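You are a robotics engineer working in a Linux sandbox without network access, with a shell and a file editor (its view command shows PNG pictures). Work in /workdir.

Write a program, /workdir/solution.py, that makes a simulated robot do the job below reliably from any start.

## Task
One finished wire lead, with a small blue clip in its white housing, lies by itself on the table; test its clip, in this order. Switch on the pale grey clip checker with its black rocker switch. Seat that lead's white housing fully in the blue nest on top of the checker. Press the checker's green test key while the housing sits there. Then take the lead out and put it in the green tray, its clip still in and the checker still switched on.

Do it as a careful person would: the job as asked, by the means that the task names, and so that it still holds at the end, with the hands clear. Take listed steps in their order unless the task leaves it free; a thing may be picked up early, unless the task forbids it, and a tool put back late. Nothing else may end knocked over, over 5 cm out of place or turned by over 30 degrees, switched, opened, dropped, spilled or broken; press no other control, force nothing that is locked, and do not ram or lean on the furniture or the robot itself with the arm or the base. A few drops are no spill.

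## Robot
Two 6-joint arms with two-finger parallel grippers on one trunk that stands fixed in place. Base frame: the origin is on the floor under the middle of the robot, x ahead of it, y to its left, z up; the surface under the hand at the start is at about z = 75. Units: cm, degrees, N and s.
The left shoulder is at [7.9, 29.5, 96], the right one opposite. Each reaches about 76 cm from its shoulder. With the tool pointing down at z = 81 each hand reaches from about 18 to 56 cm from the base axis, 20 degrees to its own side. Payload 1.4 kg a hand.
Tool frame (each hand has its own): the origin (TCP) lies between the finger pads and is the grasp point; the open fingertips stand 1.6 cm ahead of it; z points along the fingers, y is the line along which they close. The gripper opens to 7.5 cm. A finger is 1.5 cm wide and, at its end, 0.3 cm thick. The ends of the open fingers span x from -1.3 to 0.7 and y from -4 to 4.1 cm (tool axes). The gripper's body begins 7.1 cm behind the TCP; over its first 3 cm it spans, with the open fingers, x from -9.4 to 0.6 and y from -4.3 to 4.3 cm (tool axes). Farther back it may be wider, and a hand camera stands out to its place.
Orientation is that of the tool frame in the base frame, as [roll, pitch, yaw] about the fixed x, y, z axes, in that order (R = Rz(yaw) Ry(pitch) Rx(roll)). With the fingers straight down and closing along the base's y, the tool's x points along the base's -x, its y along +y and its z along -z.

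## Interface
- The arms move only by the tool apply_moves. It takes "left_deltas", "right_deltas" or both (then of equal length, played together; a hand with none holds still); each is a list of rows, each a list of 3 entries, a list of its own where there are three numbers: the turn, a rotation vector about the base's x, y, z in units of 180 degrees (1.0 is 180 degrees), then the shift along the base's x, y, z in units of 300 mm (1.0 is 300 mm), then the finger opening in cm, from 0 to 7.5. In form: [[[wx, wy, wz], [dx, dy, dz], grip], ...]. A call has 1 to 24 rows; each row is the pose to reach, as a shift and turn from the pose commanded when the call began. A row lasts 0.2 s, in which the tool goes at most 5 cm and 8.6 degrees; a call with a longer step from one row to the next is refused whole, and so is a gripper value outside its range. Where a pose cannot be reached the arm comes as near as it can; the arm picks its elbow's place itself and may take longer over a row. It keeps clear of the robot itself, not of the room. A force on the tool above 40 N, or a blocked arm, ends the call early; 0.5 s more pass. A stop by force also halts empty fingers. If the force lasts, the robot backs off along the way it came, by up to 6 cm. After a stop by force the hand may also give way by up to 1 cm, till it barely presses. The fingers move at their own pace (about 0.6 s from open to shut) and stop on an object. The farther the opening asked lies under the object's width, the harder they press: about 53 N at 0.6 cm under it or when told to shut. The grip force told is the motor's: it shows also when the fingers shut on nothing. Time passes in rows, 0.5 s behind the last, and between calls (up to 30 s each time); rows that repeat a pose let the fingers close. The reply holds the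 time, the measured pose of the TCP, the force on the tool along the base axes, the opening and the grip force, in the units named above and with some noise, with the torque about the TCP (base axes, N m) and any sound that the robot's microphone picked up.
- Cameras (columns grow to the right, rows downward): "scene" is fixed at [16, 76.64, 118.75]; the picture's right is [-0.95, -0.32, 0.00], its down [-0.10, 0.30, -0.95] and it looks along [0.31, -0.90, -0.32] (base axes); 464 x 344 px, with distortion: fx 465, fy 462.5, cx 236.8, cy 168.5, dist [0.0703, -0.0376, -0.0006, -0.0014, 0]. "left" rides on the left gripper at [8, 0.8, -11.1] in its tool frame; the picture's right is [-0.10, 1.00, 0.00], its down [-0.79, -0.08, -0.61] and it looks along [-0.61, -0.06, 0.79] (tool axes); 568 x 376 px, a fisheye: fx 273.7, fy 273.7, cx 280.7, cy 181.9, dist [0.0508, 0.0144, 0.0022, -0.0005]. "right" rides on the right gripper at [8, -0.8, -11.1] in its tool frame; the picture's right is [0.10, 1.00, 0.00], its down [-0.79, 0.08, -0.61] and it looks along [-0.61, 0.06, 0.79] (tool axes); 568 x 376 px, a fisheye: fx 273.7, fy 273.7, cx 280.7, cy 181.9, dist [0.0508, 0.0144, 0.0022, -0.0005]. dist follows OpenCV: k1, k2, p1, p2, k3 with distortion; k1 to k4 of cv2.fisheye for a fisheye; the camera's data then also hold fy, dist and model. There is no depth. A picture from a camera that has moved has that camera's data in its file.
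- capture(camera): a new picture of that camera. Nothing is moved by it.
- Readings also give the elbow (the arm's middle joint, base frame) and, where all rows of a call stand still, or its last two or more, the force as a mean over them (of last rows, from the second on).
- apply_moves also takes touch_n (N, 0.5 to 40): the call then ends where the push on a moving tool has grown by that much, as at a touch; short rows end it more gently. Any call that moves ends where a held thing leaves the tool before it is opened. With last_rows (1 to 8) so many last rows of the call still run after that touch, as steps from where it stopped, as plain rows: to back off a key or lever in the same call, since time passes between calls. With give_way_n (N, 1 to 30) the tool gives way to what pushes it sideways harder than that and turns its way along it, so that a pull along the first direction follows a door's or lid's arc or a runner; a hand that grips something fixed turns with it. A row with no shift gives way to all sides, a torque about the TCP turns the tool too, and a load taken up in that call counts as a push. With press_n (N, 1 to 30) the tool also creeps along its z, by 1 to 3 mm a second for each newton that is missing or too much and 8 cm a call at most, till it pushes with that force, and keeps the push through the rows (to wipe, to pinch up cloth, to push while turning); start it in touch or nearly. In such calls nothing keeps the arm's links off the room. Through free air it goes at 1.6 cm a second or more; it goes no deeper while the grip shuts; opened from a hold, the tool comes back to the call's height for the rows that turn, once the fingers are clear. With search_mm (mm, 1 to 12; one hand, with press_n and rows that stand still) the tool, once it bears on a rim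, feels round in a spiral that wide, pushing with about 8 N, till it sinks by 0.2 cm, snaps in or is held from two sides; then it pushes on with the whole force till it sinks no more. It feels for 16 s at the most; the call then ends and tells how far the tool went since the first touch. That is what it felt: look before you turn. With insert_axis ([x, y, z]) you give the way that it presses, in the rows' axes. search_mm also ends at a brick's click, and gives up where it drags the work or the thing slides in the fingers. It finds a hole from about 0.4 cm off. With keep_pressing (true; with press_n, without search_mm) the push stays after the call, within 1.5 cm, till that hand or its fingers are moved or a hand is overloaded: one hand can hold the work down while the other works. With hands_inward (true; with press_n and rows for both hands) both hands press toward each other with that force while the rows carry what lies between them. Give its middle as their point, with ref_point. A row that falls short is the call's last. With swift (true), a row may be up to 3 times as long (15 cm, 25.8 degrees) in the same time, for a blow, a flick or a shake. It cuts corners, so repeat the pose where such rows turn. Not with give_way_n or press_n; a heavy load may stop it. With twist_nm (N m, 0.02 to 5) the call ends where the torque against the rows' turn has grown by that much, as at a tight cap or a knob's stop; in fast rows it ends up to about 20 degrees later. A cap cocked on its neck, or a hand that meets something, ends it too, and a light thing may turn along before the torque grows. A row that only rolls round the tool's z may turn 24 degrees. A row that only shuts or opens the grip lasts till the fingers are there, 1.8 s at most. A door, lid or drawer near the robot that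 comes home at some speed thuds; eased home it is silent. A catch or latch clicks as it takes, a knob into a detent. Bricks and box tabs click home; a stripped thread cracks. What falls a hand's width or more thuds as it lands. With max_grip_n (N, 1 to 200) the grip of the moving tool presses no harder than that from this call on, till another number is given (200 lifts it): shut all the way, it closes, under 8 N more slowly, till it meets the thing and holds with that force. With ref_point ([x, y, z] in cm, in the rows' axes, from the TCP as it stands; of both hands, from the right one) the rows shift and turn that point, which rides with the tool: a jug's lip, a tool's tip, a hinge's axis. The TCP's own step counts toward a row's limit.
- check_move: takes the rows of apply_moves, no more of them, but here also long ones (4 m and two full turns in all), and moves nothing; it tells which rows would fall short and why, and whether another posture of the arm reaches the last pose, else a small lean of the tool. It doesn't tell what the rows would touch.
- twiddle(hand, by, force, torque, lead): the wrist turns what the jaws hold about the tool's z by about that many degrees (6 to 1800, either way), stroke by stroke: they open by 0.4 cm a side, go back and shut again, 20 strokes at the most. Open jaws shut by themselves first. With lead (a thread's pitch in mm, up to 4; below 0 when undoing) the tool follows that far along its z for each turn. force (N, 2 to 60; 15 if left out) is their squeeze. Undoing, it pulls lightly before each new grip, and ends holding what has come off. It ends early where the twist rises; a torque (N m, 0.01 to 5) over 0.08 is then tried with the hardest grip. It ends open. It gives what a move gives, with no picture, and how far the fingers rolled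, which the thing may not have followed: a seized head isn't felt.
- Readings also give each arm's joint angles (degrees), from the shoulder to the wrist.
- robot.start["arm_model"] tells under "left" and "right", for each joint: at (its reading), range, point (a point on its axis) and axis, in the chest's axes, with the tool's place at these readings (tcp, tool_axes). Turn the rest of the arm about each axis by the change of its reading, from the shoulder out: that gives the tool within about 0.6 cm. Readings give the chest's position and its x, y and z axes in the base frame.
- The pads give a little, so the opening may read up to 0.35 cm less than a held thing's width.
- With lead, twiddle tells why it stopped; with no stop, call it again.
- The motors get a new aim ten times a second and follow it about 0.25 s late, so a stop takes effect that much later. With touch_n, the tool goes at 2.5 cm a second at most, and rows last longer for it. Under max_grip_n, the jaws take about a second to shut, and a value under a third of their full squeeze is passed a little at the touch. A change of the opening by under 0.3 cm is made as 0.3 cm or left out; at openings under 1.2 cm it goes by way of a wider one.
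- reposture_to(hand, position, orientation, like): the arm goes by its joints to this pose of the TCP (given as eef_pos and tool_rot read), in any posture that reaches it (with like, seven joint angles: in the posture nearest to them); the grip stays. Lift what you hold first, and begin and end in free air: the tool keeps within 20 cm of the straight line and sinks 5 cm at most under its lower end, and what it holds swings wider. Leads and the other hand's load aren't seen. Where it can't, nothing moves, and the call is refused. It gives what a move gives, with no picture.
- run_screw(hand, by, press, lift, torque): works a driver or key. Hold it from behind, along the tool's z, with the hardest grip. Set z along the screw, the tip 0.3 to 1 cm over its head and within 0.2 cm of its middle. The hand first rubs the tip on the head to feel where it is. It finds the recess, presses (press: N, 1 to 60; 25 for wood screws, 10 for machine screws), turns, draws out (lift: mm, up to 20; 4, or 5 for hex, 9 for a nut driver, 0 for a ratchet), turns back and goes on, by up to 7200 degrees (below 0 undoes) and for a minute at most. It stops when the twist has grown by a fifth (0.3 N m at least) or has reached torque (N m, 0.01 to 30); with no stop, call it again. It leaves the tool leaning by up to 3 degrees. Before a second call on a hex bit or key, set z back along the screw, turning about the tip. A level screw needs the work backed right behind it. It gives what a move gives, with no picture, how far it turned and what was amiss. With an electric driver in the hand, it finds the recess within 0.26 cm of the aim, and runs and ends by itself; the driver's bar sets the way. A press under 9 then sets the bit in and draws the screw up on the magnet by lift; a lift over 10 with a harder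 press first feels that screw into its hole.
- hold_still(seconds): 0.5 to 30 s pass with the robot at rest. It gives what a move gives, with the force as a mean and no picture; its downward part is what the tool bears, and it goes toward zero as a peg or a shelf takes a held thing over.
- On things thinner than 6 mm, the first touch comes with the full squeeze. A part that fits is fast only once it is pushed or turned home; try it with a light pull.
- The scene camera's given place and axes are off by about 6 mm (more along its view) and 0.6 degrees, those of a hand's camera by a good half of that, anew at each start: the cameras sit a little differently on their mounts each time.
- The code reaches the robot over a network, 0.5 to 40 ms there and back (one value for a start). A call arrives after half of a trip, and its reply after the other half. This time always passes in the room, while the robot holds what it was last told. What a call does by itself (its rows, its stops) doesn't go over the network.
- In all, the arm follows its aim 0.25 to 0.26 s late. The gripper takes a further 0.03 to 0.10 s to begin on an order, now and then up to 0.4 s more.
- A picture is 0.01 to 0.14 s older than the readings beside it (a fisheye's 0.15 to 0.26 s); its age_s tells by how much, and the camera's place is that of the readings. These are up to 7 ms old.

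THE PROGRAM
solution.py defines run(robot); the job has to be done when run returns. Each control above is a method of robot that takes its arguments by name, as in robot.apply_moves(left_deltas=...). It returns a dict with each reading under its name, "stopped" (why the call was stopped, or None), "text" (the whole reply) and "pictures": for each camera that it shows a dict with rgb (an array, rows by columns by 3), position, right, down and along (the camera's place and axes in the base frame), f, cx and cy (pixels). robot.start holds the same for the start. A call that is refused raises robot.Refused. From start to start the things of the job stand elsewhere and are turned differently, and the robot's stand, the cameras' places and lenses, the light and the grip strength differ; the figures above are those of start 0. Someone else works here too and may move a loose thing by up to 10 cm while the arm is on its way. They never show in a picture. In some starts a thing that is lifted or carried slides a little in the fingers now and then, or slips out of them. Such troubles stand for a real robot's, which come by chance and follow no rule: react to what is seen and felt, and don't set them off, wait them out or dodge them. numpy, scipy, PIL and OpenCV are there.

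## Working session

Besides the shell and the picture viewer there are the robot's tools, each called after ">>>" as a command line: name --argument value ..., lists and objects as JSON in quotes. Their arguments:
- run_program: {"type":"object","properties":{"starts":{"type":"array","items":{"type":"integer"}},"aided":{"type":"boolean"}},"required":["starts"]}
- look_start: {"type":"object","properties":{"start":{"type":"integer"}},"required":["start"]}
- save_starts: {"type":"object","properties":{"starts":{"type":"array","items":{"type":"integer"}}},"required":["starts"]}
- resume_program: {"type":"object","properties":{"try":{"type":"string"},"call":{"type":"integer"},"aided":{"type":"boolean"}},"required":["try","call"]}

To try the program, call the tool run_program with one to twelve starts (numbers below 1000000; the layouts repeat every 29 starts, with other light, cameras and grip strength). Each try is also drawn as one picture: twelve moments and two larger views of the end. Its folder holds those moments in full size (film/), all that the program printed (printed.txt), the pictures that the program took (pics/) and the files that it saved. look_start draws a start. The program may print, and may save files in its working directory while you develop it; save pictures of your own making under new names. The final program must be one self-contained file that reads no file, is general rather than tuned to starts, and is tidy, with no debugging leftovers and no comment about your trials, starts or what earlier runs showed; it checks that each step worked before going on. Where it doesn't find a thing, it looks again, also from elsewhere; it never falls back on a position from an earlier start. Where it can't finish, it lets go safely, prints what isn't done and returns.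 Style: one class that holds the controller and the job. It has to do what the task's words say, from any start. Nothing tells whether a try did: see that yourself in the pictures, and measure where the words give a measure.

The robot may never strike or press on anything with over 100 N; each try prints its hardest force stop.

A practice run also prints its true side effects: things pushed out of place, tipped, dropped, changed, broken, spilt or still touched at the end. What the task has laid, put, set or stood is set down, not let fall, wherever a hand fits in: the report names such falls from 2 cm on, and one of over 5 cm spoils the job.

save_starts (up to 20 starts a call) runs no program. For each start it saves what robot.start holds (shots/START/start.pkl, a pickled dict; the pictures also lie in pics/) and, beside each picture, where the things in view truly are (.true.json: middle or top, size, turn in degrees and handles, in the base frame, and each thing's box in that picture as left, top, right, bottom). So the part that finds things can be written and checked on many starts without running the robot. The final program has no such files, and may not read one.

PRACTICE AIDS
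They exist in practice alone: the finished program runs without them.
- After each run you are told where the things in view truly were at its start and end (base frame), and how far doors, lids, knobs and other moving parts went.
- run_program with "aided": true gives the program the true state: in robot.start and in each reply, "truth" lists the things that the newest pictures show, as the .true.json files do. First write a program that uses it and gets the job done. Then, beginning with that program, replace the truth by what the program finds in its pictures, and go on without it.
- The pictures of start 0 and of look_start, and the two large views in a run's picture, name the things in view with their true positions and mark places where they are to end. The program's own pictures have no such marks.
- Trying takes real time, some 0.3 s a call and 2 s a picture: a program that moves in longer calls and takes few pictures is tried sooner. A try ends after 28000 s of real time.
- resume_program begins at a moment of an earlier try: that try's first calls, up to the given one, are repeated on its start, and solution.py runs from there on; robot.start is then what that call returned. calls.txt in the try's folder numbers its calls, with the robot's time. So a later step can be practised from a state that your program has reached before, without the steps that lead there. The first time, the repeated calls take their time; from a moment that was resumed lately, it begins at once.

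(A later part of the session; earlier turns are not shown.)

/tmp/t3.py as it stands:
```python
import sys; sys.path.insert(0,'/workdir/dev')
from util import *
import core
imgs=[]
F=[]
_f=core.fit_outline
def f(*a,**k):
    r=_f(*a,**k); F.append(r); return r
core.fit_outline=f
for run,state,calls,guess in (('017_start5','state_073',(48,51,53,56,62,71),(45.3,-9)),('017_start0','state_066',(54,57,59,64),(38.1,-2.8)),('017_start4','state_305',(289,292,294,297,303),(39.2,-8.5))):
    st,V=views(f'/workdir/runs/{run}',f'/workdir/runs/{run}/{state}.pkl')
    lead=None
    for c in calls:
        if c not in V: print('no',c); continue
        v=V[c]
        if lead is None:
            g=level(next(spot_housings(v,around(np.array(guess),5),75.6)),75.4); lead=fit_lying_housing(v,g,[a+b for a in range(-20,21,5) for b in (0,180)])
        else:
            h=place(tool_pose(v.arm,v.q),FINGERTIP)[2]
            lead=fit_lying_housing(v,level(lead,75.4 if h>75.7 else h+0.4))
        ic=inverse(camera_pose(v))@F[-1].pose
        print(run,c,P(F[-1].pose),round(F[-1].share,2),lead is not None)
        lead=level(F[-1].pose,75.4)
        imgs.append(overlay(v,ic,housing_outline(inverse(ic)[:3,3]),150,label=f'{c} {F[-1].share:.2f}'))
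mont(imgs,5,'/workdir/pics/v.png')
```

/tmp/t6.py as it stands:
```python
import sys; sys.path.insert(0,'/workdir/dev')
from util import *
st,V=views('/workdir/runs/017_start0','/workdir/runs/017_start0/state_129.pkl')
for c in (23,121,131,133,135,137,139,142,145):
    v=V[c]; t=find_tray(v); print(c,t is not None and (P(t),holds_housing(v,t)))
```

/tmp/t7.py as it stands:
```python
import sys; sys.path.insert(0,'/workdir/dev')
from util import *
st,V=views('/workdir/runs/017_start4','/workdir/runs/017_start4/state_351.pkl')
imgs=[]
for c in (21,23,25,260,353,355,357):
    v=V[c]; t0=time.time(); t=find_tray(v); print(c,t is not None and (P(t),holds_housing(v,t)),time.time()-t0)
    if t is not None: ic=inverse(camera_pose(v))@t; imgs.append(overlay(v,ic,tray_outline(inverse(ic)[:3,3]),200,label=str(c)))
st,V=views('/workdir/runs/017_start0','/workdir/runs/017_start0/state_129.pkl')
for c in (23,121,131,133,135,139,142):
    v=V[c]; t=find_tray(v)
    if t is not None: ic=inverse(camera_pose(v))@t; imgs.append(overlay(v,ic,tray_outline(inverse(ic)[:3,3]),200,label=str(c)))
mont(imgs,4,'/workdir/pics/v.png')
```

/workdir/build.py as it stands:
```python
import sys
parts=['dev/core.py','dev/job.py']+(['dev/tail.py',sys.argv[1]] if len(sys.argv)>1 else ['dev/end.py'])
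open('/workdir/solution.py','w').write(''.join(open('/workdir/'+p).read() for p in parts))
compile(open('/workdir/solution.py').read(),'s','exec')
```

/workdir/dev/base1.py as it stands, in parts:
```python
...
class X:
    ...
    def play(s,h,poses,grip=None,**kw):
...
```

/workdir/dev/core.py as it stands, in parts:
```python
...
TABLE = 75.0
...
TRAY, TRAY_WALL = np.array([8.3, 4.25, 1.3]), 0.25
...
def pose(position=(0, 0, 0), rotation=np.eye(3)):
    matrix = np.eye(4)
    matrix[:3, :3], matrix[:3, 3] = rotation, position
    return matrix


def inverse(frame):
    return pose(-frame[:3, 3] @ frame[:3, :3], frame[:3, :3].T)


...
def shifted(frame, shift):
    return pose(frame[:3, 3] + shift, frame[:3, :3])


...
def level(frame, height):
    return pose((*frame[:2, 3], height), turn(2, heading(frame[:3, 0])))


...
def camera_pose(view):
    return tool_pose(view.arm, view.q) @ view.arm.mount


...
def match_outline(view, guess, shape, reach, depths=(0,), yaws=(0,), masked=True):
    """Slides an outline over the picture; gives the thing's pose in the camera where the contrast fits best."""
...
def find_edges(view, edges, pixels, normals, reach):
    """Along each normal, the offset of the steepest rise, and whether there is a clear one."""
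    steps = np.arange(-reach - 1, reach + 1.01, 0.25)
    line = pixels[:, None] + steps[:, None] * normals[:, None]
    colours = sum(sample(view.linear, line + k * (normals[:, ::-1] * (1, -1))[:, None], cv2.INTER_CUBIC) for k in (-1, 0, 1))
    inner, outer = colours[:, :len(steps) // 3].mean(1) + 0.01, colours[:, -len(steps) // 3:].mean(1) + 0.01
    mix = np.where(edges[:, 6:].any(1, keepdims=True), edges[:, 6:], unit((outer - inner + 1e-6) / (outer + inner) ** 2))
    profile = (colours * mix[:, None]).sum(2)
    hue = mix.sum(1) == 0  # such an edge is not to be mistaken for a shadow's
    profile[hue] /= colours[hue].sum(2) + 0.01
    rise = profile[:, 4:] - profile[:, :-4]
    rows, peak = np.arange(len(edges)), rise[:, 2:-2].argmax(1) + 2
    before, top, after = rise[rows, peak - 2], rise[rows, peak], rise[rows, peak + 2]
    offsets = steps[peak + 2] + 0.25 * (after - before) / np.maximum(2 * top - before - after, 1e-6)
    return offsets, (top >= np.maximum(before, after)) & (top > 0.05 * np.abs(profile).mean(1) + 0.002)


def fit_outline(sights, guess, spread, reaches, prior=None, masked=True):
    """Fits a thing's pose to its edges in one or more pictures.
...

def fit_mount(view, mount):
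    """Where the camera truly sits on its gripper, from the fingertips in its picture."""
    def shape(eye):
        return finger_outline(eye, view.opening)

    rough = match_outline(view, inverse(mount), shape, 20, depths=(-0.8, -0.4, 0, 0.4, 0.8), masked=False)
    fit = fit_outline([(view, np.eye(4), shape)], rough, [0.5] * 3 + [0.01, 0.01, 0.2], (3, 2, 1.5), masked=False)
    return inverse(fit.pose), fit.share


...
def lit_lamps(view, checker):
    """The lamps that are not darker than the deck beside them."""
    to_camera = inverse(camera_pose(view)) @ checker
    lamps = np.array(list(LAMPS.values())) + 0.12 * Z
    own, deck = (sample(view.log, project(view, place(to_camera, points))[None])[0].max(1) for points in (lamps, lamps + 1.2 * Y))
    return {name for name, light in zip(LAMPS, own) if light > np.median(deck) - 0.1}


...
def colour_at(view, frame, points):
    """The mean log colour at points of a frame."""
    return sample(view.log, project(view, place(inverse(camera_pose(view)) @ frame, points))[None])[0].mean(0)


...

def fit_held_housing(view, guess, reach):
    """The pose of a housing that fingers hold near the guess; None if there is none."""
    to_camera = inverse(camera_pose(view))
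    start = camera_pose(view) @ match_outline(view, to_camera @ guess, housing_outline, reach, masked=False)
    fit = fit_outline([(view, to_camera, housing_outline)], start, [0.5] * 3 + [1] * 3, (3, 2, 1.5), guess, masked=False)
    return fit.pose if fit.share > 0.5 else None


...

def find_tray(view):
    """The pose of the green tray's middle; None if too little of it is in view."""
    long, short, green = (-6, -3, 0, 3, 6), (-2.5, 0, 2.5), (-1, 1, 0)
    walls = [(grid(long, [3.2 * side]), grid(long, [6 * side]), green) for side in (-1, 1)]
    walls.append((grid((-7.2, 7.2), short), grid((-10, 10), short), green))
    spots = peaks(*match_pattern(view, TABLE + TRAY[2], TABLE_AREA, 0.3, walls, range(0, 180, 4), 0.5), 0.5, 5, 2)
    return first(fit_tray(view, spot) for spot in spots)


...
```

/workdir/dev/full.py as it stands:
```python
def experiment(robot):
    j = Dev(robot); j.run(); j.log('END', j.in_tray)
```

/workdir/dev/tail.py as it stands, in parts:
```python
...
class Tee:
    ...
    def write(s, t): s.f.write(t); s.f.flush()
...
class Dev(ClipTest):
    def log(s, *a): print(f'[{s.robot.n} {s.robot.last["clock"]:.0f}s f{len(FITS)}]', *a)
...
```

View /workdir/pics/v.png

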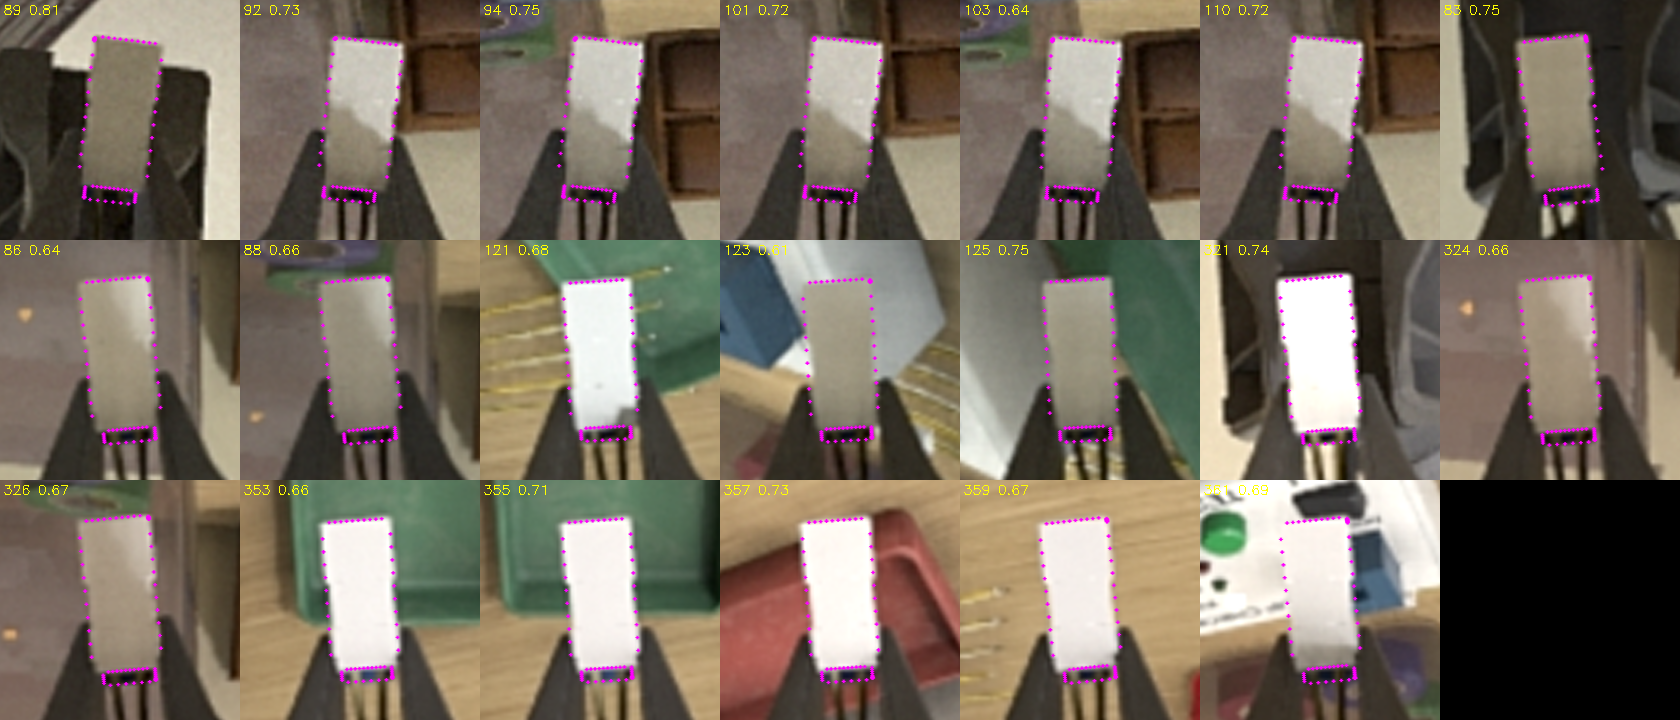

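```bash
cd /workdir && python3 /tmp/t7.py >/dev/null; python3 -c "
import cv2
a=cv2.imread('pics/v.png'); cv2.imwrite('pics/p.png',cv2.resize(a[:1200],None,fx=.75,fy=.75,interpolation=cv2.INTER_AREA))"
```

```text
(no output)
```

View /workdir/pics/p.png

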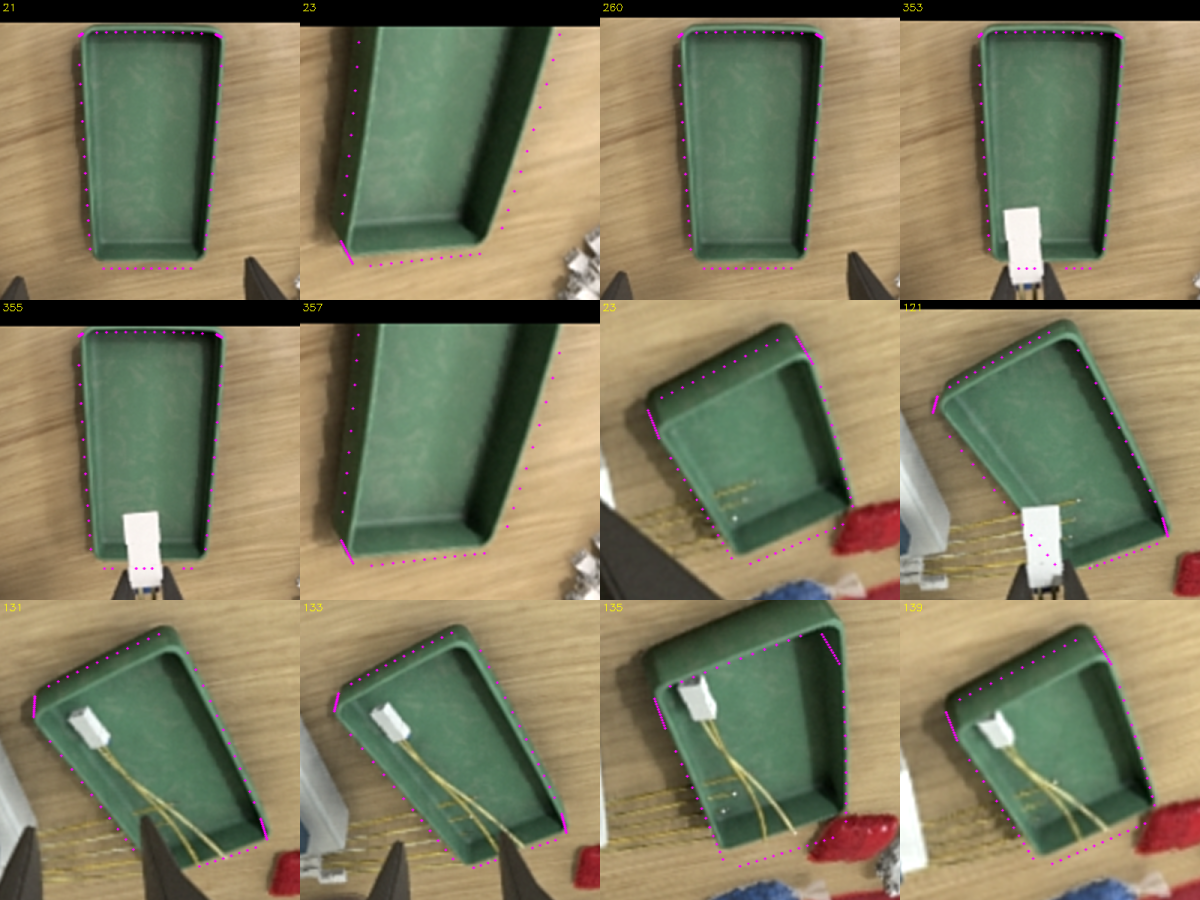

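```bash
cd /workdir && python3 - <<'E'
s=open('dev/core.py').read()
s=s.replace("colours[hue].sum(2) + 0.01","colours[hue].sum(2) + 0.1")
s=s.replace('''def fit_mount(view, mount):''','''def fit_standing(view, guess, shape, reach, yaws, play, reaches):
    """Fits a thing that stands level near the guess, its height uncertain by play. Gives its pose and its share."""
    camera = camera_pose(view)
    start = camera @ match_outline(view, inverse(camera) @ guess, shape, reach, yaws=yaws)
    sight = start[:3, 3] - camera[:3, 3]
    start = shifted(start, sight * (guess[2, 3] - start[2, 3]) / sight[2])
    fit = fit_outline([(view, inverse(camera), shape)], start, [2, 2, play, 0.4, 0.4, 12], reaches)
    return level(fit.pose, fit.pose[2, 3]), fit.share


def fit_mount(view, mount):''')
a=s.index("    to_camera = inverse(camera_pose(view))\n    start = camera_pose(view) @ match_outline(view, to_camera @ guess, housing_outline, reach, yaws=yaws)"); b=s.index("def fit_held_housing")
s=s[:a]+'''    housing, share = fit_standing(view, guess, housing_outline, reach, yaws, 0.05, (3, 2, 1.5))
    body, *clip = (colour_at(view, housing, [(x, y, 0.2) for y in (-0.2, 0, 0.2)]) @ (-1, 0, 1) for x in (0, -1.3, -1.45, -1.6))
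    return housing if share > 0.35 and max(clip) > body + 0.25 else None


'''+s[b:]
a=s.index("    to_camera = inverse(camera_pose(view))\n    start = camera_pose(view) @ match_outline(view, to_camera @ guess, tray_outline"); b=s.index("def find_tray")
s=s[:a]+'''    tray, share = fit_standing(view, level(guess, TABLE + TRAY[2]), tray_outline, 24, range(-8, 9, 2), 0.1, (5, 3, 2))
    return tray if share > 0.3 else None


'''+s[b:]
s=s.replace("return fit.pose if fit.share > 0.5 else None","return fit.pose if fit.share > 0.4 else None")
open('dev/core.py','w').write(s)
E
cat >> /tmp/t7.py <<'E'
E
sed -i 's/^imgs=\[\]/import core\nimgs=[]; _f=core.fit_outline\ndef f(*a,**k):\n    r=_f(*a,**k); print("   share",round(r.share,2),P(r.pose)); return r\ncore.fit_outline=f/' /tmp/t7.py; python3 /tmp/t7.py;  python3 /tmp/t6.py; python3 -c "
import cv2
a=cv2.imread('pics/v.png'); cv2.imwrite('pics/p.png',cv2.resize(a[:1200],None,fx=.75,fy=.75,interpolation=cv2.INTER_AREA))"
```

```text
   share 0.57 [41.21 18.06 75.96] [ -0.1  -0.6 163.7]
21 ('[41.21 18.06 75.96] [  0.    0.  163.7]', np.False_) 0.24777841567993164
   share 0.61 [41.04 17.9  76.27] [ -0.1   0.1 167.6]
23 ('[41.04 17.9  76.27] [  0.    0.  167.6]', np.False_) 0.25451087951660156
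25 False 0.17878222465515137
   share 0.58 [41.23 18.03 76.  ] [ -0.1  -0.5 163.8]
260 ('[41.23 18.03 76.  ] [  0.    0.  163.8]', np.False_) 0.2612476348876953
   share 0.58 [41.19 18.02 76.4 ] [ -0.1  -0.3 164.8]
353 ('[41.19 18.02 76.4 ] [  0.    0.  164.8]', np.True_) 0.2573089599609375
   share 0.68 [41.41 18.01 76.46] [ -0.1  -0.1 164.9]
355 ('[41.41 18.01 76.46] [  0.    0.  164.9]', np.True_) 0.26392292976379395
   share 0.66 [41.04 17.99 76.25] [  0.    0.1 167.1]
357 ('[41.04 17.99 76.25] [  0.    0.  167.1]', np.False_) 0.23924756050109863
   share 0.71 [62.36 17.21 76.11] [-0.   1.2 16.9]
   share 0.71 [62.57 17.71 76.11] [-0.2  0.4 16.6]
   share 0.7 [62.47 17.35 76.19] [-0.2  0.5 16.7]
   share 0.82 [62.4  17.58 76.18] [-0.2  0.8 16.8]
   share 0.53 [65.29 18.19 76.32] [-0.2  0.2 17.5]
   share 0.68 [62.48 17.07 76.06] [-0.2  1.1 16.7]
   share 0.51 [61.7  16.4  76.12] [-0.   0.9 27.2]
23 ('[62.36 17.21 76.11] [ 0.   0.  16.9]', np.False_)
121 ('[62.57 17.71 76.11] [ 0.   0.  16.6]', np.True_)
131 ('[62.47 17.35 76.19] [ 0.   0.  16.7]', np.True_)
133 ('[62.4  17.58 76.18] [ 0.   0.  16.8]', np.True_)
135 ('[65.29 18.19 76.32] [ 0.   0.  17.5]', np.True_)
137 False
139 ('[62.48 17.07 76.06] [ 0.   0.  16.7]', np.True_)
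142 ('[61.7  16.4  76.12] [ 0.   0.  27.2]', np.True_)
145 False
```

View /workdir/pics/p.png

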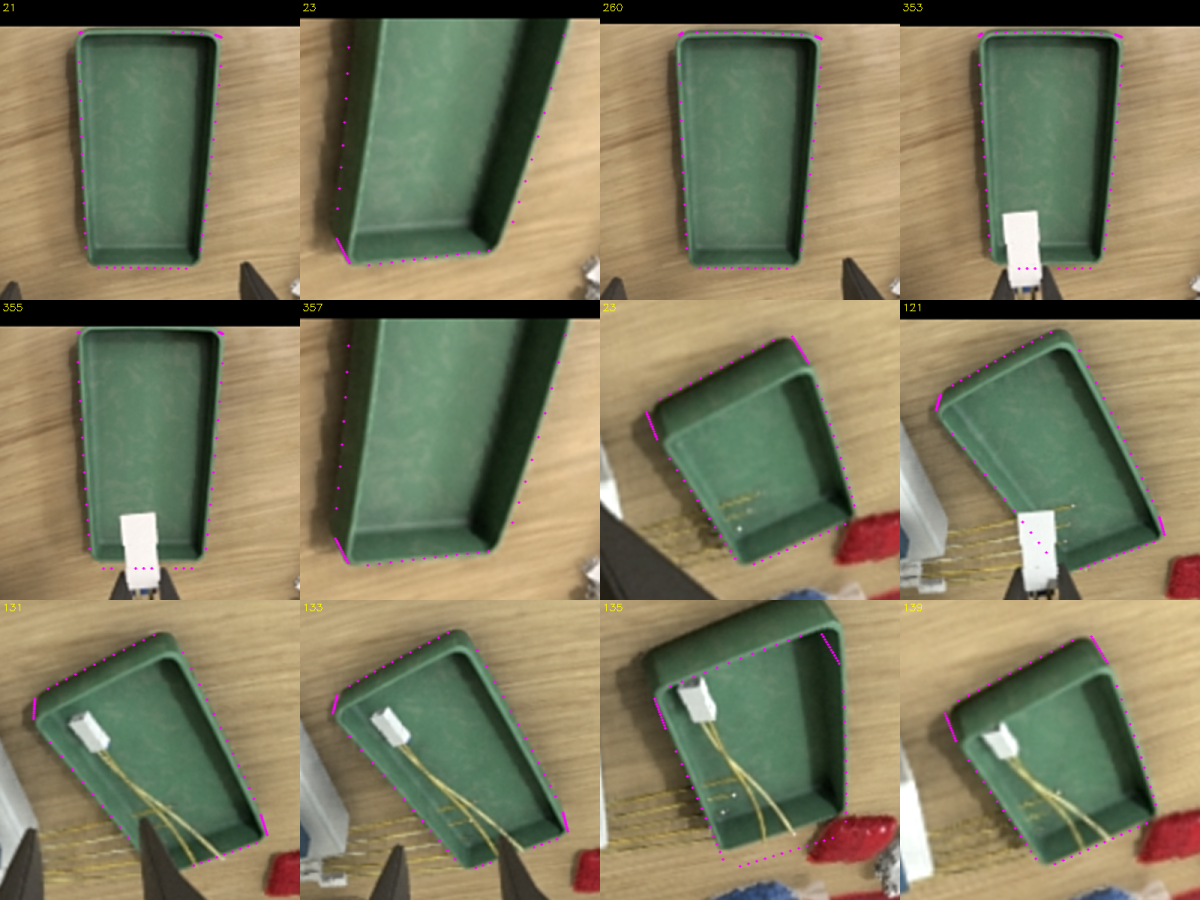

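```bash
cd /workdir && python3 build.py dev/full.py && python3 /tmp/t3.py 2>&1 | tail -n 3; cat > summ.py <<'E'
import sys,glob,re
for d in sorted(glob.glob(f'/workdir/runs/{sys.argv[1]}_*'),key=lambda s:int(s.split('start')[-1])):
    out=[]
    for l in open(d+'/log.txt'):
        m=re.match(r'\[(\d+) (\d+)s f\d+\] ([A-Z_]+)',l)
        if m and m[3]!='WITHDRAW': out.append(f'{m[3].lower()}@{m[1]}')
        elif l.startswith(('Trying','STOPPED','Traceback','Not done')): out.append('<'+l.strip().replace('Trying again: ','')[:60]+'>')
        elif l.startswith('real'): out.append(l.strip())
        if m and m[3]=='END': out.append(l.split()[-1]+' '+m[2]+'s')
    print(d.split('_')[-1],' '.join(out))
E
```

```text
    best, stride = (-np.inf, guess), 1 if reach <= 12 else 2
                                          ^^^^^^^^^^^
TypeError: '<=' not supported between instances of 'list' and 'int'
```

>>> run_program --starts '[1,3,6,7,8,9,10,11,12,13]' --aided true

```text
start 1: the program ran to its end; ended at 245 s after 129 calls; force stops 0; side effects: none; picture: runs/018_start1/film.png
truly, at the start (base frame, cm): checker power switch middle [53.8, -4.7, 79.1], turned to -12.0 degrees (shut -12.0, open 12.0); finished wire lead middle [34.2, -13.0, 75.4], turned -90.0 degrees; checker nest top [57.7, -5.3, 79.4], turned -90.0 degrees; checker test key middle [53.8, -8.5, 79.4], slid to -0.0 (shut 0.0, open 0.3); pass tray middle [56.1, 10.9, 76.3], turned 156.0 degrees; rework tray middle [45.3, -12.7, 76.3], turned -90.0 degrees; flexible wire lead middle [52.5, 26.0, 78.3], turned 122.0 degrees; parts scale tare button middle [43.9, -36.4, 76.9], slid to -0.0 (shut 0.0, open 0.2); clip checker middle [56.5, -8.5, 77.8], turned -90.0 degrees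; flexible wire lead middle [55.1, 26.0, 77.5], turned 135.0 degrees; banded lead hank middle [56.1, 29.2, 76.9], turned -90.0 degrees; parts scale middle [52.5, -30.9, 75.9], turned -90.0 degrees; flexible wire lead middle [49.1, 38.7, 75.4], turned 80.0 degrees; flexible wire lead middle [62.8, -6.2, 75.5], turned -178.0 degrees; flexible wire lead middle [64.1, -6.8, 75.4], turned 179.0 degrees; flexible wire lead middle [65.4, -7.4, 75.4], turned 177.0 degrees
truly, at the end (base frame, cm): checker power switch middle [53.8, -4.7, 79.1], turned to 12.0 degrees (shut -12.0, open 12.0); finished wire lead middle [52.0, 14.4, 76.0], turned -143.0 degrees; checker nest top [57.7, -5.3, 79.4], turned -90.0 degrees; checker test key middle [53.8, -8.5, 79.4], slid to -0.0 (shut 0.0, open 0.3); pass tray middle [56.0, 11.0, 76.3], turned 156.0 degrees; parts scale tare button middle [43.9, -36.4, 76.9], slid to -0.0 (shut 0.0, open 0.2); flexible wire lead middle [49.1, 38.7, 75.4], turned 80.0 degrees; flexible wire lead middle [52.5, 26.0, 78.3], turned 122.0 degrees; banded lead hank middle [56.1, 29.2, 76.9], turned -90.0 degrees; parts scale middle [52.5, -30.9, 75.9], turned -90.0 degrees; flexible wire lead middle [55.1, 26.0, 77.5], turned 135.0 degrees; rework tray middle [45.3, -12.7, 76.3], turned -90.0 degrees; retainer clip middle [52.4, 43.2, 75.2], turned 170.0 degrees; retainer clip middle [53.3, 43.7, 76.2], turned -78.0 degrees; retainer clip middle [53.8, 42.4, 76.0], turned 62.0 degrees; retainer clip middle [52.5, 45.4, 76.2], turned 101.0 degrees
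truly, parts that move: checker power switch turns from -12 (shut) to 12 (open) degrees: -12 at the start, -12 to 12 on the way, 12 at the end; checker test key slides from 0 (shut) to 3 (open) mm: -0 at the start, -0 to -0 on the way, -0 at the end; parts scale tare button slides from 0 (shut) to 2 (open) mm: -0 at the start, -0 to -0 on the way, -0 at the end

start 3: the program ran to its end; ended at 281 s after 148 calls; force stops 0; side effects: none; picture: runs/018_start3/film.png
truly, at the start (base frame, cm): checker power switch middle [63.8, -4.7, 79.1], turned to -12.0 degrees (shut -12.0, open 12.0); finished wire lead middle [44.2, -13.0, 75.4], turned -90.0 degrees; checker nest top [67.7, -5.3, 79.4], turned -90.0 degrees; checker test key middle [63.8, -8.5, 79.4], slid to -0.0 (shut 0.0, open 0.3); pass tray middle [67.6, 10.5, 76.4], turned -66.0 degrees; rework tray middle [55.3, -12.7, 76.3], turned -90.0 degrees; flexible wire lead middle [62.5, 25.9, 78.3], turned 122.0 degrees; parts scale tare button middle [53.9, -36.4, 76.9], slid to -0.0 (shut 0.0, open 0.2); banded lead hank middle [66.1, 29.2, 76.9], turned -90.0 degrees; flexible wire lead middle [65.1, 26.0, 77.5], turned 135.0 degrees; flexible wire lead middle [59.1, 38.6, 75.4], turned 80.0 degrees; parts scale middle [62.5, -30.9, 75.9], turned -90.0 degrees
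truly, at the end (base frame, cm): checker power switch middle [63.8, -4.7, 79.1], turned to 12.0 degrees (shut -12.0, open 12.0); finished wire lead middle [68.6, 14.3, 76.0], turned 14.0 degrees; checker nest top [67.7, -5.3, 79.4], turned -90.0 degrees; checker test key middle [63.8, -8.5, 79.4], slid to -0.0 (shut 0.0, open 0.3); pass tray middle [67.9, 10.6, 76.4], turned -67.0 degrees; parts scale tare button middle [53.9, -36.4, 76.9], slid to -0.0 (shut 0.0, open 0.2); flexible wire lead middle [59.1, 38.6, 75.4], turned 80.0 degrees; rework tray middle [55.3, -12.7, 76.3], turned -90.0 degrees; parts scale middle [62.5, -30.9, 75.9], turned -90.0 degrees; flexible wire lead middle [62.5, 25.9, 78.3], turned 122.0 degrees; banded lead hank middle [66.1, 29.2, 76.9], turned -90.0 degrees; flexible wire lead middle [65.1, 26.0, 77.5], turned 135.0 degrees; retainer clip middle [62.4, 43.2, 75.2], turned 170.0 degrees; retainer clip middle [62.5, 45.4, 76.2], turned 101.0 degrees; retainer clip middle [63.3, 43.7, 76.2], turned -78.0 degrees; retainer clip middle [62.5, 45.0, 75.6], turned 127.0 degrees
truly, parts that move: checker power switch turns from -12 (shut) to 12 (open) degrees: -12 at the start, -12 to 12 on the way, 12 at the end; checker test key slides from 0 (shut) to 3 (open) mm: -0 at the start, -0 to -0 on the way, -0 at the end; parts scale tare button slides from 0 (shut) to 2 (open) mm: -0 at the start, -0 to -0 on the way, -0 at the end

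start 6: the program ran to its end; ended at 226 s after 113 calls; force stops 0; side effects: none; picture: runs/018_start6/film.png
truly, at the start (base frame, cm): checker power switch middle [58.8, 0.3, 79.1], turned to -12.0 degrees (shut -12.0, open 12.0); finished wire lead middle [39.2, -8.0, 75.4], turned -90.0 degrees; checker nest top [62.7, -0.3, 79.4], turned -90.0 degrees; checker test key middle [58.8, -3.5, 79.4], slid to -0.0 (shut 0.0, open 0.3); pass tray middle [38.1, 11.1, 76.3], turned 103.0 degrees; rework tray middle [50.3, -7.7, 76.3], turned -90.0 degrees; flexible wire lead middle [57.5, 31.0, 78.3], turned 122.0 degrees; parts scale tare button middle [48.9, -31.4, 76.9], slid to -0.0 (shut 0.0, open 0.2); clip checker middle [61.5, -3.5, 77.8], turned -90.0 degrees; flexible wire lead middle [60.1, 31.0, 77.5], turned 135.0 degrees; banded lead hank middle [61.1, 34.2, 76.9], turned -90.0 degrees; parts scale middle [57.5, -25.9, 75.9], turned -90.0 degrees
truly, at the end (base frame, cm): checker power switch middle [58.8, 0.3, 79.1], turned to 12.0 degrees (shut -12.0, open 12.0); finished wire lead middle [38.8, 17.2, 75.9], turned 161.0 degrees; checker nest top [62.7, -0.3, 79.4], turned -90.0 degrees; checker test key middle [58.8, -3.5, 79.4], slid to -0.0 (shut 0.0, open 0.3); pass tray middle [38.2, 11.7, 76.3], turned 103.0 degrees; parts scale tare button middle [48.9, -31.4, 76.9], slid to -0.0 (shut 0.0, open 0.2); flexible wire lead middle [57.5, 31.0, 78.3], turned 122.0 degrees; banded lead hank middle [61.1, 34.2, 76.9], turned -90.0 degrees; flexible wire lead middle [54.1, 43.6, 75.4], turned 80.0 degrees; parts scale middle [57.5, -25.9, 75.9], turned -90.0 degrees; flexible wire lead middle [60.1, 31.0, 77.5],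 turned 135.0 degrees; rework tray middle [50.3, -7.7, 76.3], turned -90.0 degrees; retainer clip middle [57.4, 48.2, 75.2], turned 170.0 degrees; retainer clip middle [58.8, 47.4, 76.0], turned 62.0 degrees; retainer clip middle [58.3, 48.7, 76.2], turned -78.0 degrees; retainer clip middle [57.5, 50.4, 76.2], turned 101.0 degrees
truly, parts that move: checker power switch turns from -12 (shut) to 12 (open) degrees: -12 at the start, -12 to 12 on the way, 12 at the end; checker test key slides from 0 (shut) to 3 (open) mm: -0 at the start, -0 to -0 on the way, -0 at the end; parts scale tare button slides from 0 (shut) to 2 (open) mm: -0 at the start, -0 to -0 on the way, -0 at the end

start 7: the program ran to its end; ended at 212 s after 109 calls; force stops 0; side effects: none; picture: runs/018_start7/film.png
truly, at the start (base frame, cm): checker power switch middle [58.8, 0.3, 79.1], turned to -12.0 degrees (shut -12.0, open 12.0); finished wire lead middle [39.2, -8.0, 75.4], turned -90.0 degrees; checker nest top [62.7, -0.3, 79.4], turned -90.0 degrees; checker test key middle [58.8, -3.5, 79.4], slid to -0.0 (shut 0.0, open 0.3); pass tray middle [37.7, 15.7, 76.3], turned -110.0 degrees; rework tray middle [50.3, -7.7, 76.3], turned -90.0 degrees; flexible wire lead middle [57.5, 31.0, 78.3], turned 122.0 degrees; flexible wire lead middle [60.1, 31.0, 77.5], turned 135.0 degrees; clip checker middle [61.5, -3.5, 77.8], turned -90.0 degrees; banded lead hank middle [61.1, 34.2, 76.9], turned -90.0 degrees; parts scale tare button middle [48.9, -31.4, 76.9], slid to -0.0 (shut 0.0, open 0.2); parts scale middle [57.5, -25.9, 75.9], turned -90.0 degrees
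truly, at the end (base frame, cm): checker power switch middle [58.8, 0.3, 79.1], turned to 12.0 degrees (shut -12.0, open 12.0); finished wire lead middle [34.0, 10.6, 76.0], turned -50.0 degrees; checker nest top [62.7, -0.3, 79.4], turned -90.0 degrees; checker test key middle [58.8, -3.5, 79.4], slid to -0.0 (shut 0.0, open 0.3); pass tray middle [37.3, 15.0, 76.3], turned -109.0 degrees; parts scale tare button middle [48.9, -31.4, 76.9], slid to -0.0 (shut 0.0, open 0.2); flexible wire lead middle [57.5, 31.0, 78.3], turned 122.0 degrees; banded lead hank middle [61.1, 34.2, 76.9], turned -90.0 degrees; flexible wire lead middle [54.1, 43.6, 75.4], turned 80.0 degrees; parts scale middle [57.5, -25.9, 75.9], turned -90.0 degrees; flexible wire lead middle [60.1, 31.0, 77.5], turned 135.0 degrees; rework tray middle [50.3, -7.7, 76.3], turned -90.0 degrees; retainer clip middle [58.3, 48.7, 76.2], turned -78.0 degrees; retainer clip middle [57.5, 50.4, 76.2], turned 101.0 degrees; retainer clip middle [59.4, 50.3, 76.7], turned -91.0 degrees; retainer clip middle [58.9, 51.9, 77.1], turned 23.0 degrees
truly, parts that move: checker power switch turns from -12 (shut) to 12 (open) degrees: -12 at the start, -12 to 12 on the way, 12 at the end; checker test key slides from 0 (shut) to 3 (open) mm: -0 at the start, -0 to -0 on the way, -0 at the end; parts scale tare button slides from 0 (shut) to 2 (open) mm: -0 at the start, -0 to -0 on the way, -0 at the end

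start 8: the program ran to its end; ended at 257 s after 142 calls; force stops 0; side effects: none; picture: runs/018_start8/film.png
truly, at the start (base frame, cm): checker power switch middle [58.8, 5.3, 79.1], turned to -12.0 degrees (shut -12.0, open 12.0); finished wire lead middle [39.2, -3.0, 75.4], turned -90.0 degrees; checker nest top [62.7, 4.7, 79.4], turned -90.0 degrees; checker test key middle [58.8, 1.5, 79.4], slid to -0.0 (shut 0.0, open 0.3); pass tray middle [49.8, 17.6, 76.3], turned -168.0 degrees; rework tray middle [50.3, -2.7, 76.3], turned -90.0 degrees; parts scale tare button middle [48.9, -26.4, 76.9], slid to -0.0 (shut 0.0, open 0.2); parts scale middle [57.5, -20.9, 75.9], turned -90.0 degrees; flexible wire lead middle [57.5, 36.0, 78.3], turned 122.0 degrees; clip checker middle [61.5, 1.5, 77.8], turned -90.0 degrees; flexible wire lead middle [60.1, 36.0, 77.5], turned 135.0 degrees; banded lead hank middle [61.1, 39.2, 76.9], turned -90.0 degrees
truly, at the end (base frame, cm): checker power switch middle [58.8, 5.3, 79.1], turned to 12.0 degrees (shut -12.0, open 12.0); finished wire lead middle [44.1, 15.1, 76.1], turned -83.0 degrees; checker nest top [62.7, 4.7, 79.4], turned -90.0 degrees; checker test key middle [58.8, 1.5, 79.4], slid to -0.0 (shut 0.0, open 0.3); pass tray middle [49.5, 17.5, 76.3], turned -168.0 degrees; parts scale tare button middle [48.9, -26.4, 76.9], slid to -0.0 (shut 0.0, open 0.2); flexible wire lead middle [57.5, 36.0, 78.3], turned 122.0 degrees; parts scale middle [57.5, -20.9, 75.9], turned -90.0 degrees; banded lead hank middle [61.1, 39.2, 76.9], turned -90.0 degrees; flexible wire lead middle [54.1, 48.7, 75.4], turned 80.0 degrees; flexible wire lead middle [60.1, 36.0, 77.5], turned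 135.0 degrees; rework tray middle [50.3, -2.7, 76.3], turned -90.0 degrees; retainer clip middle [57.4, 53.2, 75.2], turned 170.0 degrees; retainer clip middle [58.8, 52.4, 76.0], turned 62.0 degrees; retainer clip middle [58.3, 53.7, 76.2], turned -78.0 degrees; retainer clip middle [59.3, 52.8, 76.4], turned -26.0 degrees
truly, parts that move: checker power switch turns from -12 (shut) to 12 (open) degrees: -12 at the start, -12 to 12 on the way, 12 at the end; checker test key slides from 0 (shut) to 3 (open) mm: -0 at the start, -0 to -0 on the way, -0 at the end; parts scale tare button slides from 0 (shut) to 2 (open) mm: -0 at the start, -0 to -0 on the way, -0 at the end

start 9: the program ran to its end; ended at 228 s after 118 calls; force stops 0; side effects: none; picture: runs/018_start9/film.png
truly, at the start (base frame, cm): checker power switch middle [58.8, 0.3, 79.1], turned to -12.0 degrees (shut -12.0, open 12.0); finished wire lead middle [39.2, -8.0, 75.4], turned -90.0 degrees; checker nest top [62.7, -0.3, 79.4], turned -90.0 degrees; checker test key middle [58.8, -3.5, 79.4], slid to -0.0 (shut 0.0, open 0.3); pass tray middle [52.6, 9.2, 76.3], turned 176.0 degrees; rework tray middle [50.3, -7.7, 76.3], turned -90.0 degrees; parts scale tare button middle [48.9, -31.4, 76.9], slid to -0.0 (shut 0.0, open 0.2); parts scale middle [57.5, -25.9, 75.9], turned -90.0 degrees; flexible wire lead middle [57.5, 31.0, 78.3], turned 122.0 degrees; clip checker middle [61.5, -3.5, 77.8], turned -90.0 degrees; flexible wire lead middle [60.1, 31.0, 77.5], turned 135.0 degrees; banded lead hank middle [61.1, 34.2, 76.9], turned -90.0 degrees; flexible wire lead middle [54.1, 43.6, 75.4], turned 80.0 degrees
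truly, at the end (base frame, cm): checker power switch middle [58.8, 0.3, 79.1], turned to 12.0 degrees (shut -12.0, open 12.0); finished wire lead middle [47.2, 11.5, 75.9], turned -126.0 degrees; checker nest top [62.7, -0.3, 79.4], turned -90.0 degrees; checker test key middle [58.8, -3.5, 79.4], slid to -0.0 (shut 0.0, open 0.3); pass tray middle [52.6, 9.2, 76.3], turned 176.0 degrees; parts scale tare button middle [48.9, -31.4, 76.9], slid to -0.0 (shut 0.0, open 0.2); flexible wire lead middle [57.5, 31.0, 78.3], turned 122.0 degrees; banded lead hank middle [61.1, 34.2, 76.9], turned -90.0 degrees; flexible wire lead middle [54.1, 43.6, 75.4], turned 80.0 degrees; parts scale middle [57.5, -25.9, 75.9], turned -90.0 degrees; flexible wire lead middle [60.1, 31.0, 77.5], turned 135.0 degrees; rework tray middle [50.3, -7.7, 76.3], turned -90.0 degrees; retainer clip middle [57.4, 48.2, 75.2], turned 170.0 degrees; retainer clip middle [58.8, 47.4, 76.0], turned 62.0 degrees; retainer clip middle [58.3, 48.7, 76.2], turned -78.0 degrees; retainer clip middle [57.5, 50.4, 76.2], turned 101.0 degrees
truly, parts that move: checker power switch turns from -12 (shut) to 12 (open) degrees: -12 at the start, -12 to 12 on the way, 12 at the end; checker test key slides from 0 (shut) to 3 (open) mm: -0 at the start, -0 to -0 on the way, -0 at the end; parts scale tare button slides from 0 (shut) to 2 (open) mm: -0 at the start, -0 to -0 on the way, -0 at the end

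start 10: the program ran to its end; ended at 217 s after 123 calls; force stops 0; side effects: none; picture: runs/018_start10/film.png
truly, at the start (base frame, cm): checker power switch middle [63.8, 0.3, 79.1], turned to -12.0 degrees (shut -12.0, open 12.0); finished wire lead middle [44.2, -8.0, 75.4], turned -90.0 degrees; checker nest top [67.7, -0.3, 79.4], turned -90.0 degrees; checker test key middle [63.8, -3.5, 79.4], slid to -0.0 (shut 0.0, open 0.3); pass tray middle [48.0, 17.0, 76.3], turned 32.0 degrees; rework tray middle [55.3, -7.7, 76.3], turned -90.0 degrees
truly, at the end (base frame, cm): checker power switch middle [63.8, 0.3, 79.1], turned to 12.0 degrees (shut -12.0, open 12.0); finished wire lead middle [42.5, 15.3, 76.0], turned -86.0 degrees; checker nest top [67.7, -0.3, 79.4], turned -90.0 degrees; checker test key middle [63.8, -3.5, 79.4], slid to -0.0 (shut 0.0, open 0.3); pass tray middle [47.4, 16.6, 76.3], turned 32.0 degrees; parts scale tare button middle [53.9, -31.4, 76.9], slid to -0.0 (shut 0.0, open 0.2); flexible wire lead middle [62.5, 31.0, 78.3], turned 122.0 degrees; flexible wire lead middle [59.1, 43.7, 75.4], turned 80.0 degrees; banded lead hank middle [66.1, 34.2, 76.9], turned -90.0 degrees; parts scale middle [62.5, -25.9, 75.9], turned -90.0 degrees; flexible wire lead middle [65.1, 31.0, 77.5], turned 135.0 degrees; rework tray middle [55.3, -7.7, 76.3], turned -90.0 degrees; retainer clip middle [63.3, 48.7, 76.2], turned -78.0 degrees; retainer clip middle [62.5, 50.4, 76.2], turned 101.0 degrees
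truly, parts that move: checker power switch turns from -12 (shut) to 12 (open) degrees: -12 at the start, -12 to 12 on the way, 12 at the end; checker test key slides from 0 (shut) to 3 (open) mm: -0 at the start, -0 to -0 on the way, -0 at the end; parts scale tare button slides from 0 (shut) to 2 (open) mm: -0 at the start, -0 to -0 on the way, -0 at the end

start 11: the program ran to its end; ended at 214 s after 119 calls; force stops 0; side effects: none; picture: runs/018_start11/film.png
truly, at the start (base frame, cm): checker power switch middle [63.8, 0.3, 79.1], turned to -12.0 degrees (shut -12.0, open 12.0); finished wire lead middle [44.2, -8.0, 75.4], turned -90.0 degrees; checker nest top [67.7, -0.3, 79.4], turned -90.0 degrees; checker test key middle [63.8, -3.5, 79.4], slid to -0.0 (shut 0.0, open 0.3); pass tray middle [50.2, 14.5, 76.3], turned -89.0 degrees; rework tray middle [55.3, -7.7, 76.3], turned -90.0 degrees; parts scale tare button middle [53.9, -31.4, 76.9], slid to -0.0 (shut 0.0, open 0.2); parts scale middle [62.5, -25.9, 75.9], turned -90.0 degrees; flexible wire lead middle [62.5, 30.9, 78.3], turned 122.0 degrees; banded lead hank middle [66.1, 34.2, 76.9], turned -90.0 degrees; flexible wire lead middle [65.1, 31.0, 77.5], turned 135.0 degrees; clip checker middle [66.5, -3.5, 77.8], turned -90.0 degrees
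truly, at the end (base frame, cm): checker power switch middle [63.8, 0.3, 79.1], turned to 12.0 degrees (shut -12.0, open 12.0); finished wire lead middle [51.9, 20.1, 76.0], turned 149.0 degrees; checker nest top [67.7, -0.3, 79.4], turned -90.0 degrees; checker test key middle [63.8, -3.5, 79.4], slid to -0.0 (shut 0.0, open 0.3); pass tray middle [50.5, 14.7, 76.3], turned -89.0 degrees; parts scale tare button middle [53.9, -31.4, 76.9], slid to -0.0 (shut 0.0, open 0.2); flexible wire lead middle [62.5, 30.9, 78.3], turned 122.0 degrees; flexible wire lead middle [59.1, 43.6, 75.4], turned 80.0 degrees; banded lead hank middle [66.1, 34.2, 76.9], turned -90.0 degrees; parts scale middle [62.5, -25.9, 75.9], turned -90.0 degrees; flexible wire lead middle [65.1, 31.0, 77.5], turned 135.0 degrees; rework tray middle [55.3, -7.7, 76.3], turned -90.0 degrees; retainer clip middle [62.4, 48.2, 75.2], turned 170.0 degrees; retainer clip middle [63.3, 48.7, 76.2], turned -78.0 degrees; retainer clip middle [63.8, 47.3, 76.0], turned 62.0 degrees; retainer clip middle [62.5, 50.4, 76.2], turned 101.0 degrees
truly, parts that move: checker power switch turns from -12 (shut) to 12 (open) degrees: -12 at the start, -12 to 12 on the way, 12 at the end; checker test key slides from 0 (shut) to 3 (open) mm: -0 at the start, -0 to -0 on the way, -0 at the end; parts scale tare button slides from 0 (shut) to 2 (open) mm: -0 at the start, -0 to -0 on the way, -0 at the end

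start 12: the program ran to its end; ended at 217 s after 119 calls; force stops 0; side effects: none; picture: runs/018_start12/film.png
truly, at the start (base frame, cm): checker power switch middle [58.8, 0.3, 79.1], turned to -12.0 degrees (shut -12.0, open 12.0); finished wire lead middle [39.2, -8.0, 75.4], turned -90.0 degrees; checker nest top [62.7, -0.3, 79.4], turned -90.0 degrees; checker test key middle [58.8, -3.5, 79.4], slid to -0.0 (shut 0.0, open 0.3); pass tray middle [48.4, 12.8, 76.3], turned 1.0 degrees; rework tray middle [50.3, -7.7, 76.3], turned -90.0 degrees; parts scale tare button middle [48.9, -31.4, 76.9], slid to -0.0 (shut 0.0, open 0.2); parts scale middle [57.5, -25.9, 75.9], turned -90.0 degrees; clip checker middle [61.5, -3.5, 77.8], turned -90.0 degrees; flexible wire lead middle [57.5, 31.0, 78.3], turned 122.0 degrees; flexible wire lead middle [60.1, 31.0, 77.5], turned 135.0 degrees; banded lead hank middle [61.1, 34.2, 76.9], turned -90.0 degrees; flexible wire lead middle [67.8, -1.2, 75.4], turned -178.0 degrees
truly, at the end (base frame, cm): checker power switch middle [58.8, 0.3, 79.1], turned to 12.0 degrees (shut -12.0, open 12.0); finished wire lead middle [42.6, 14.7, 76.0], turned -121.0 degrees; checker nest top [62.7, -0.3, 79.4], turned -90.0 degrees; checker test key middle [58.8, -3.5, 79.4], slid to -0.0 (shut 0.0, open 0.3); pass tray middle [48.0, 12.9, 76.3], turned 1.0 degrees; parts scale tare button middle [48.9, -31.4, 76.9], slid to -0.0 (shut 0.0, open 0.2); flexible wire lead middle [57.5, 31.0, 78.3], turned 122.0 degrees; banded lead hank middle [61.1, 34.2, 76.9], turned -90.0 degrees; flexible wire lead middle [54.1, 43.7, 75.4], turned 80.0 degrees; parts scale middle [57.5, -25.9, 75.9],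 turned -90.0 degrees; flexible wire lead middle [60.1, 31.0, 77.5], turned 135.0 degrees; rework tray middle [50.3, -7.7, 76.3], turned -90.0 degrees; retainer clip middle [57.4, 48.2, 75.2], turned 170.0 degrees; retainer clip middle [58.8, 47.4, 76.0], turned 62.0 degrees; retainer clip middle [58.3, 48.7, 76.2], turned -78.0 degrees; retainer clip middle [57.5, 50.4, 76.2], turned 101.0 degrees
truly, parts that move: checker power switch turns from -12 (shut) to 12 (open) degrees: -12 at the start, -12 to 12 on the way, 12 at the end; checker test key slides from 0 (shut) to 3 (open) mm: -0 at the start, -0 to -0 on the way, -0 at the end; parts scale tare button slides from 0 (shut) to 2 (open) mm: -0 at the start, -0 to -0 on the way, -0 at the end

start 13: the program ran to its end; ended at 217 s after 115 calls; force stops 0; side effects: none; picture: runs/018_start13/film.png
truly, at the start (base frame, cm): checker power switch middle [58.8, -4.7, 79.1], turned to -12.0 degrees (shut -12.0, open 12.0); finished wire lead middle [39.2, -13.0, 75.4], turned -90.0 degrees; checker nest top [62.7, -5.3, 79.4], turned -90.0 degrees; checker test key middle [58.8, -8.5, 79.4], slid to -0.0 (shut 0.0, open 0.3); pass tray middle [45.8, 6.0, 76.3], turned 165.0 degrees; rework tray middle [50.3, -12.7, 76.3], turned -90.0 degrees; parts scale tare button middle [48.9, -36.4, 76.9], slid to -0.0 (shut 0.0, open 0.2); parts scale middle [57.5, -30.9, 75.9], turned -90.0 degrees; clip checker middle [61.5, -8.5, 77.8], turned -90.0 degrees; flexible wire lead middle [57.5, 26.0, 78.3], turned 122.0 degrees; flexible wire lead middle [60.1, 26.0, 77.5], turned 135.0 degrees; banded lead hank middle [61.1, 29.2, 76.9], turned -90.0 degrees; flexible wire lead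 middle [67.8, -6.2, 75.4], turned -178.0 degrees
truly, at the end (base frame, cm): checker power switch middle [58.8, -4.7, 79.1], turned to 12.0 degrees (shut -12.0, open 12.0); finished wire lead middle [40.8, 9.2, 76.0], turned -134.0 degrees; checker nest top [62.7, -5.3, 79.4], turned -90.0 degrees; checker test key middle [58.8, -8.5, 79.4], slid to -0.0 (shut 0.0, open 0.3); pass tray middle [45.1, 6.5, 76.3], turned 165.0 degrees; parts scale tare button middle [48.9, -36.4, 76.9], slid to -0.0 (shut 0.0, open 0.2); flexible wire lead middle [54.1, 38.6, 75.4], turned 80.0 degrees; flexible wire lead middle [57.5, 26.0, 78.3], turned 122.0 degrees; banded lead hank middle [61.1, 29.2, 76.9], turned -90.0 degrees; parts scale middle [57.5, -30.9, 75.9], turned -90.0 degrees; rework tray middle [50.3, -12.7, 76.3], turned -90.0 degrees; flexible wire lead middle [60.1, 26.0, 77.5], turned 135.0 degrees; retainer clip middle [57.4, 43.2, 75.2], turned 170.0 degrees; retainer clip middle [57.5, 45.4, 76.2], turned 101.0 degrees; retainer clip middle [58.3, 43.7, 76.2], turned -78.0 degrees; retainer clip middle [58.8, 42.4, 76.0], turned 62.0 degrees
truly, parts that move: checker power switch turns from -12 (shut) to 12 (open) degrees: -12 at the start, -12 to 12 on the way, 12 at the end; checker test key slides from 0 (shut) to 3 (open) mm: -0 at the start, -0 to -0 on the way, -0 at the end; parts scale tare button slides from 0 (shut) to 2 (open) mm: -0 at the start, -0 to -0 on the way, -0 at the end
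```

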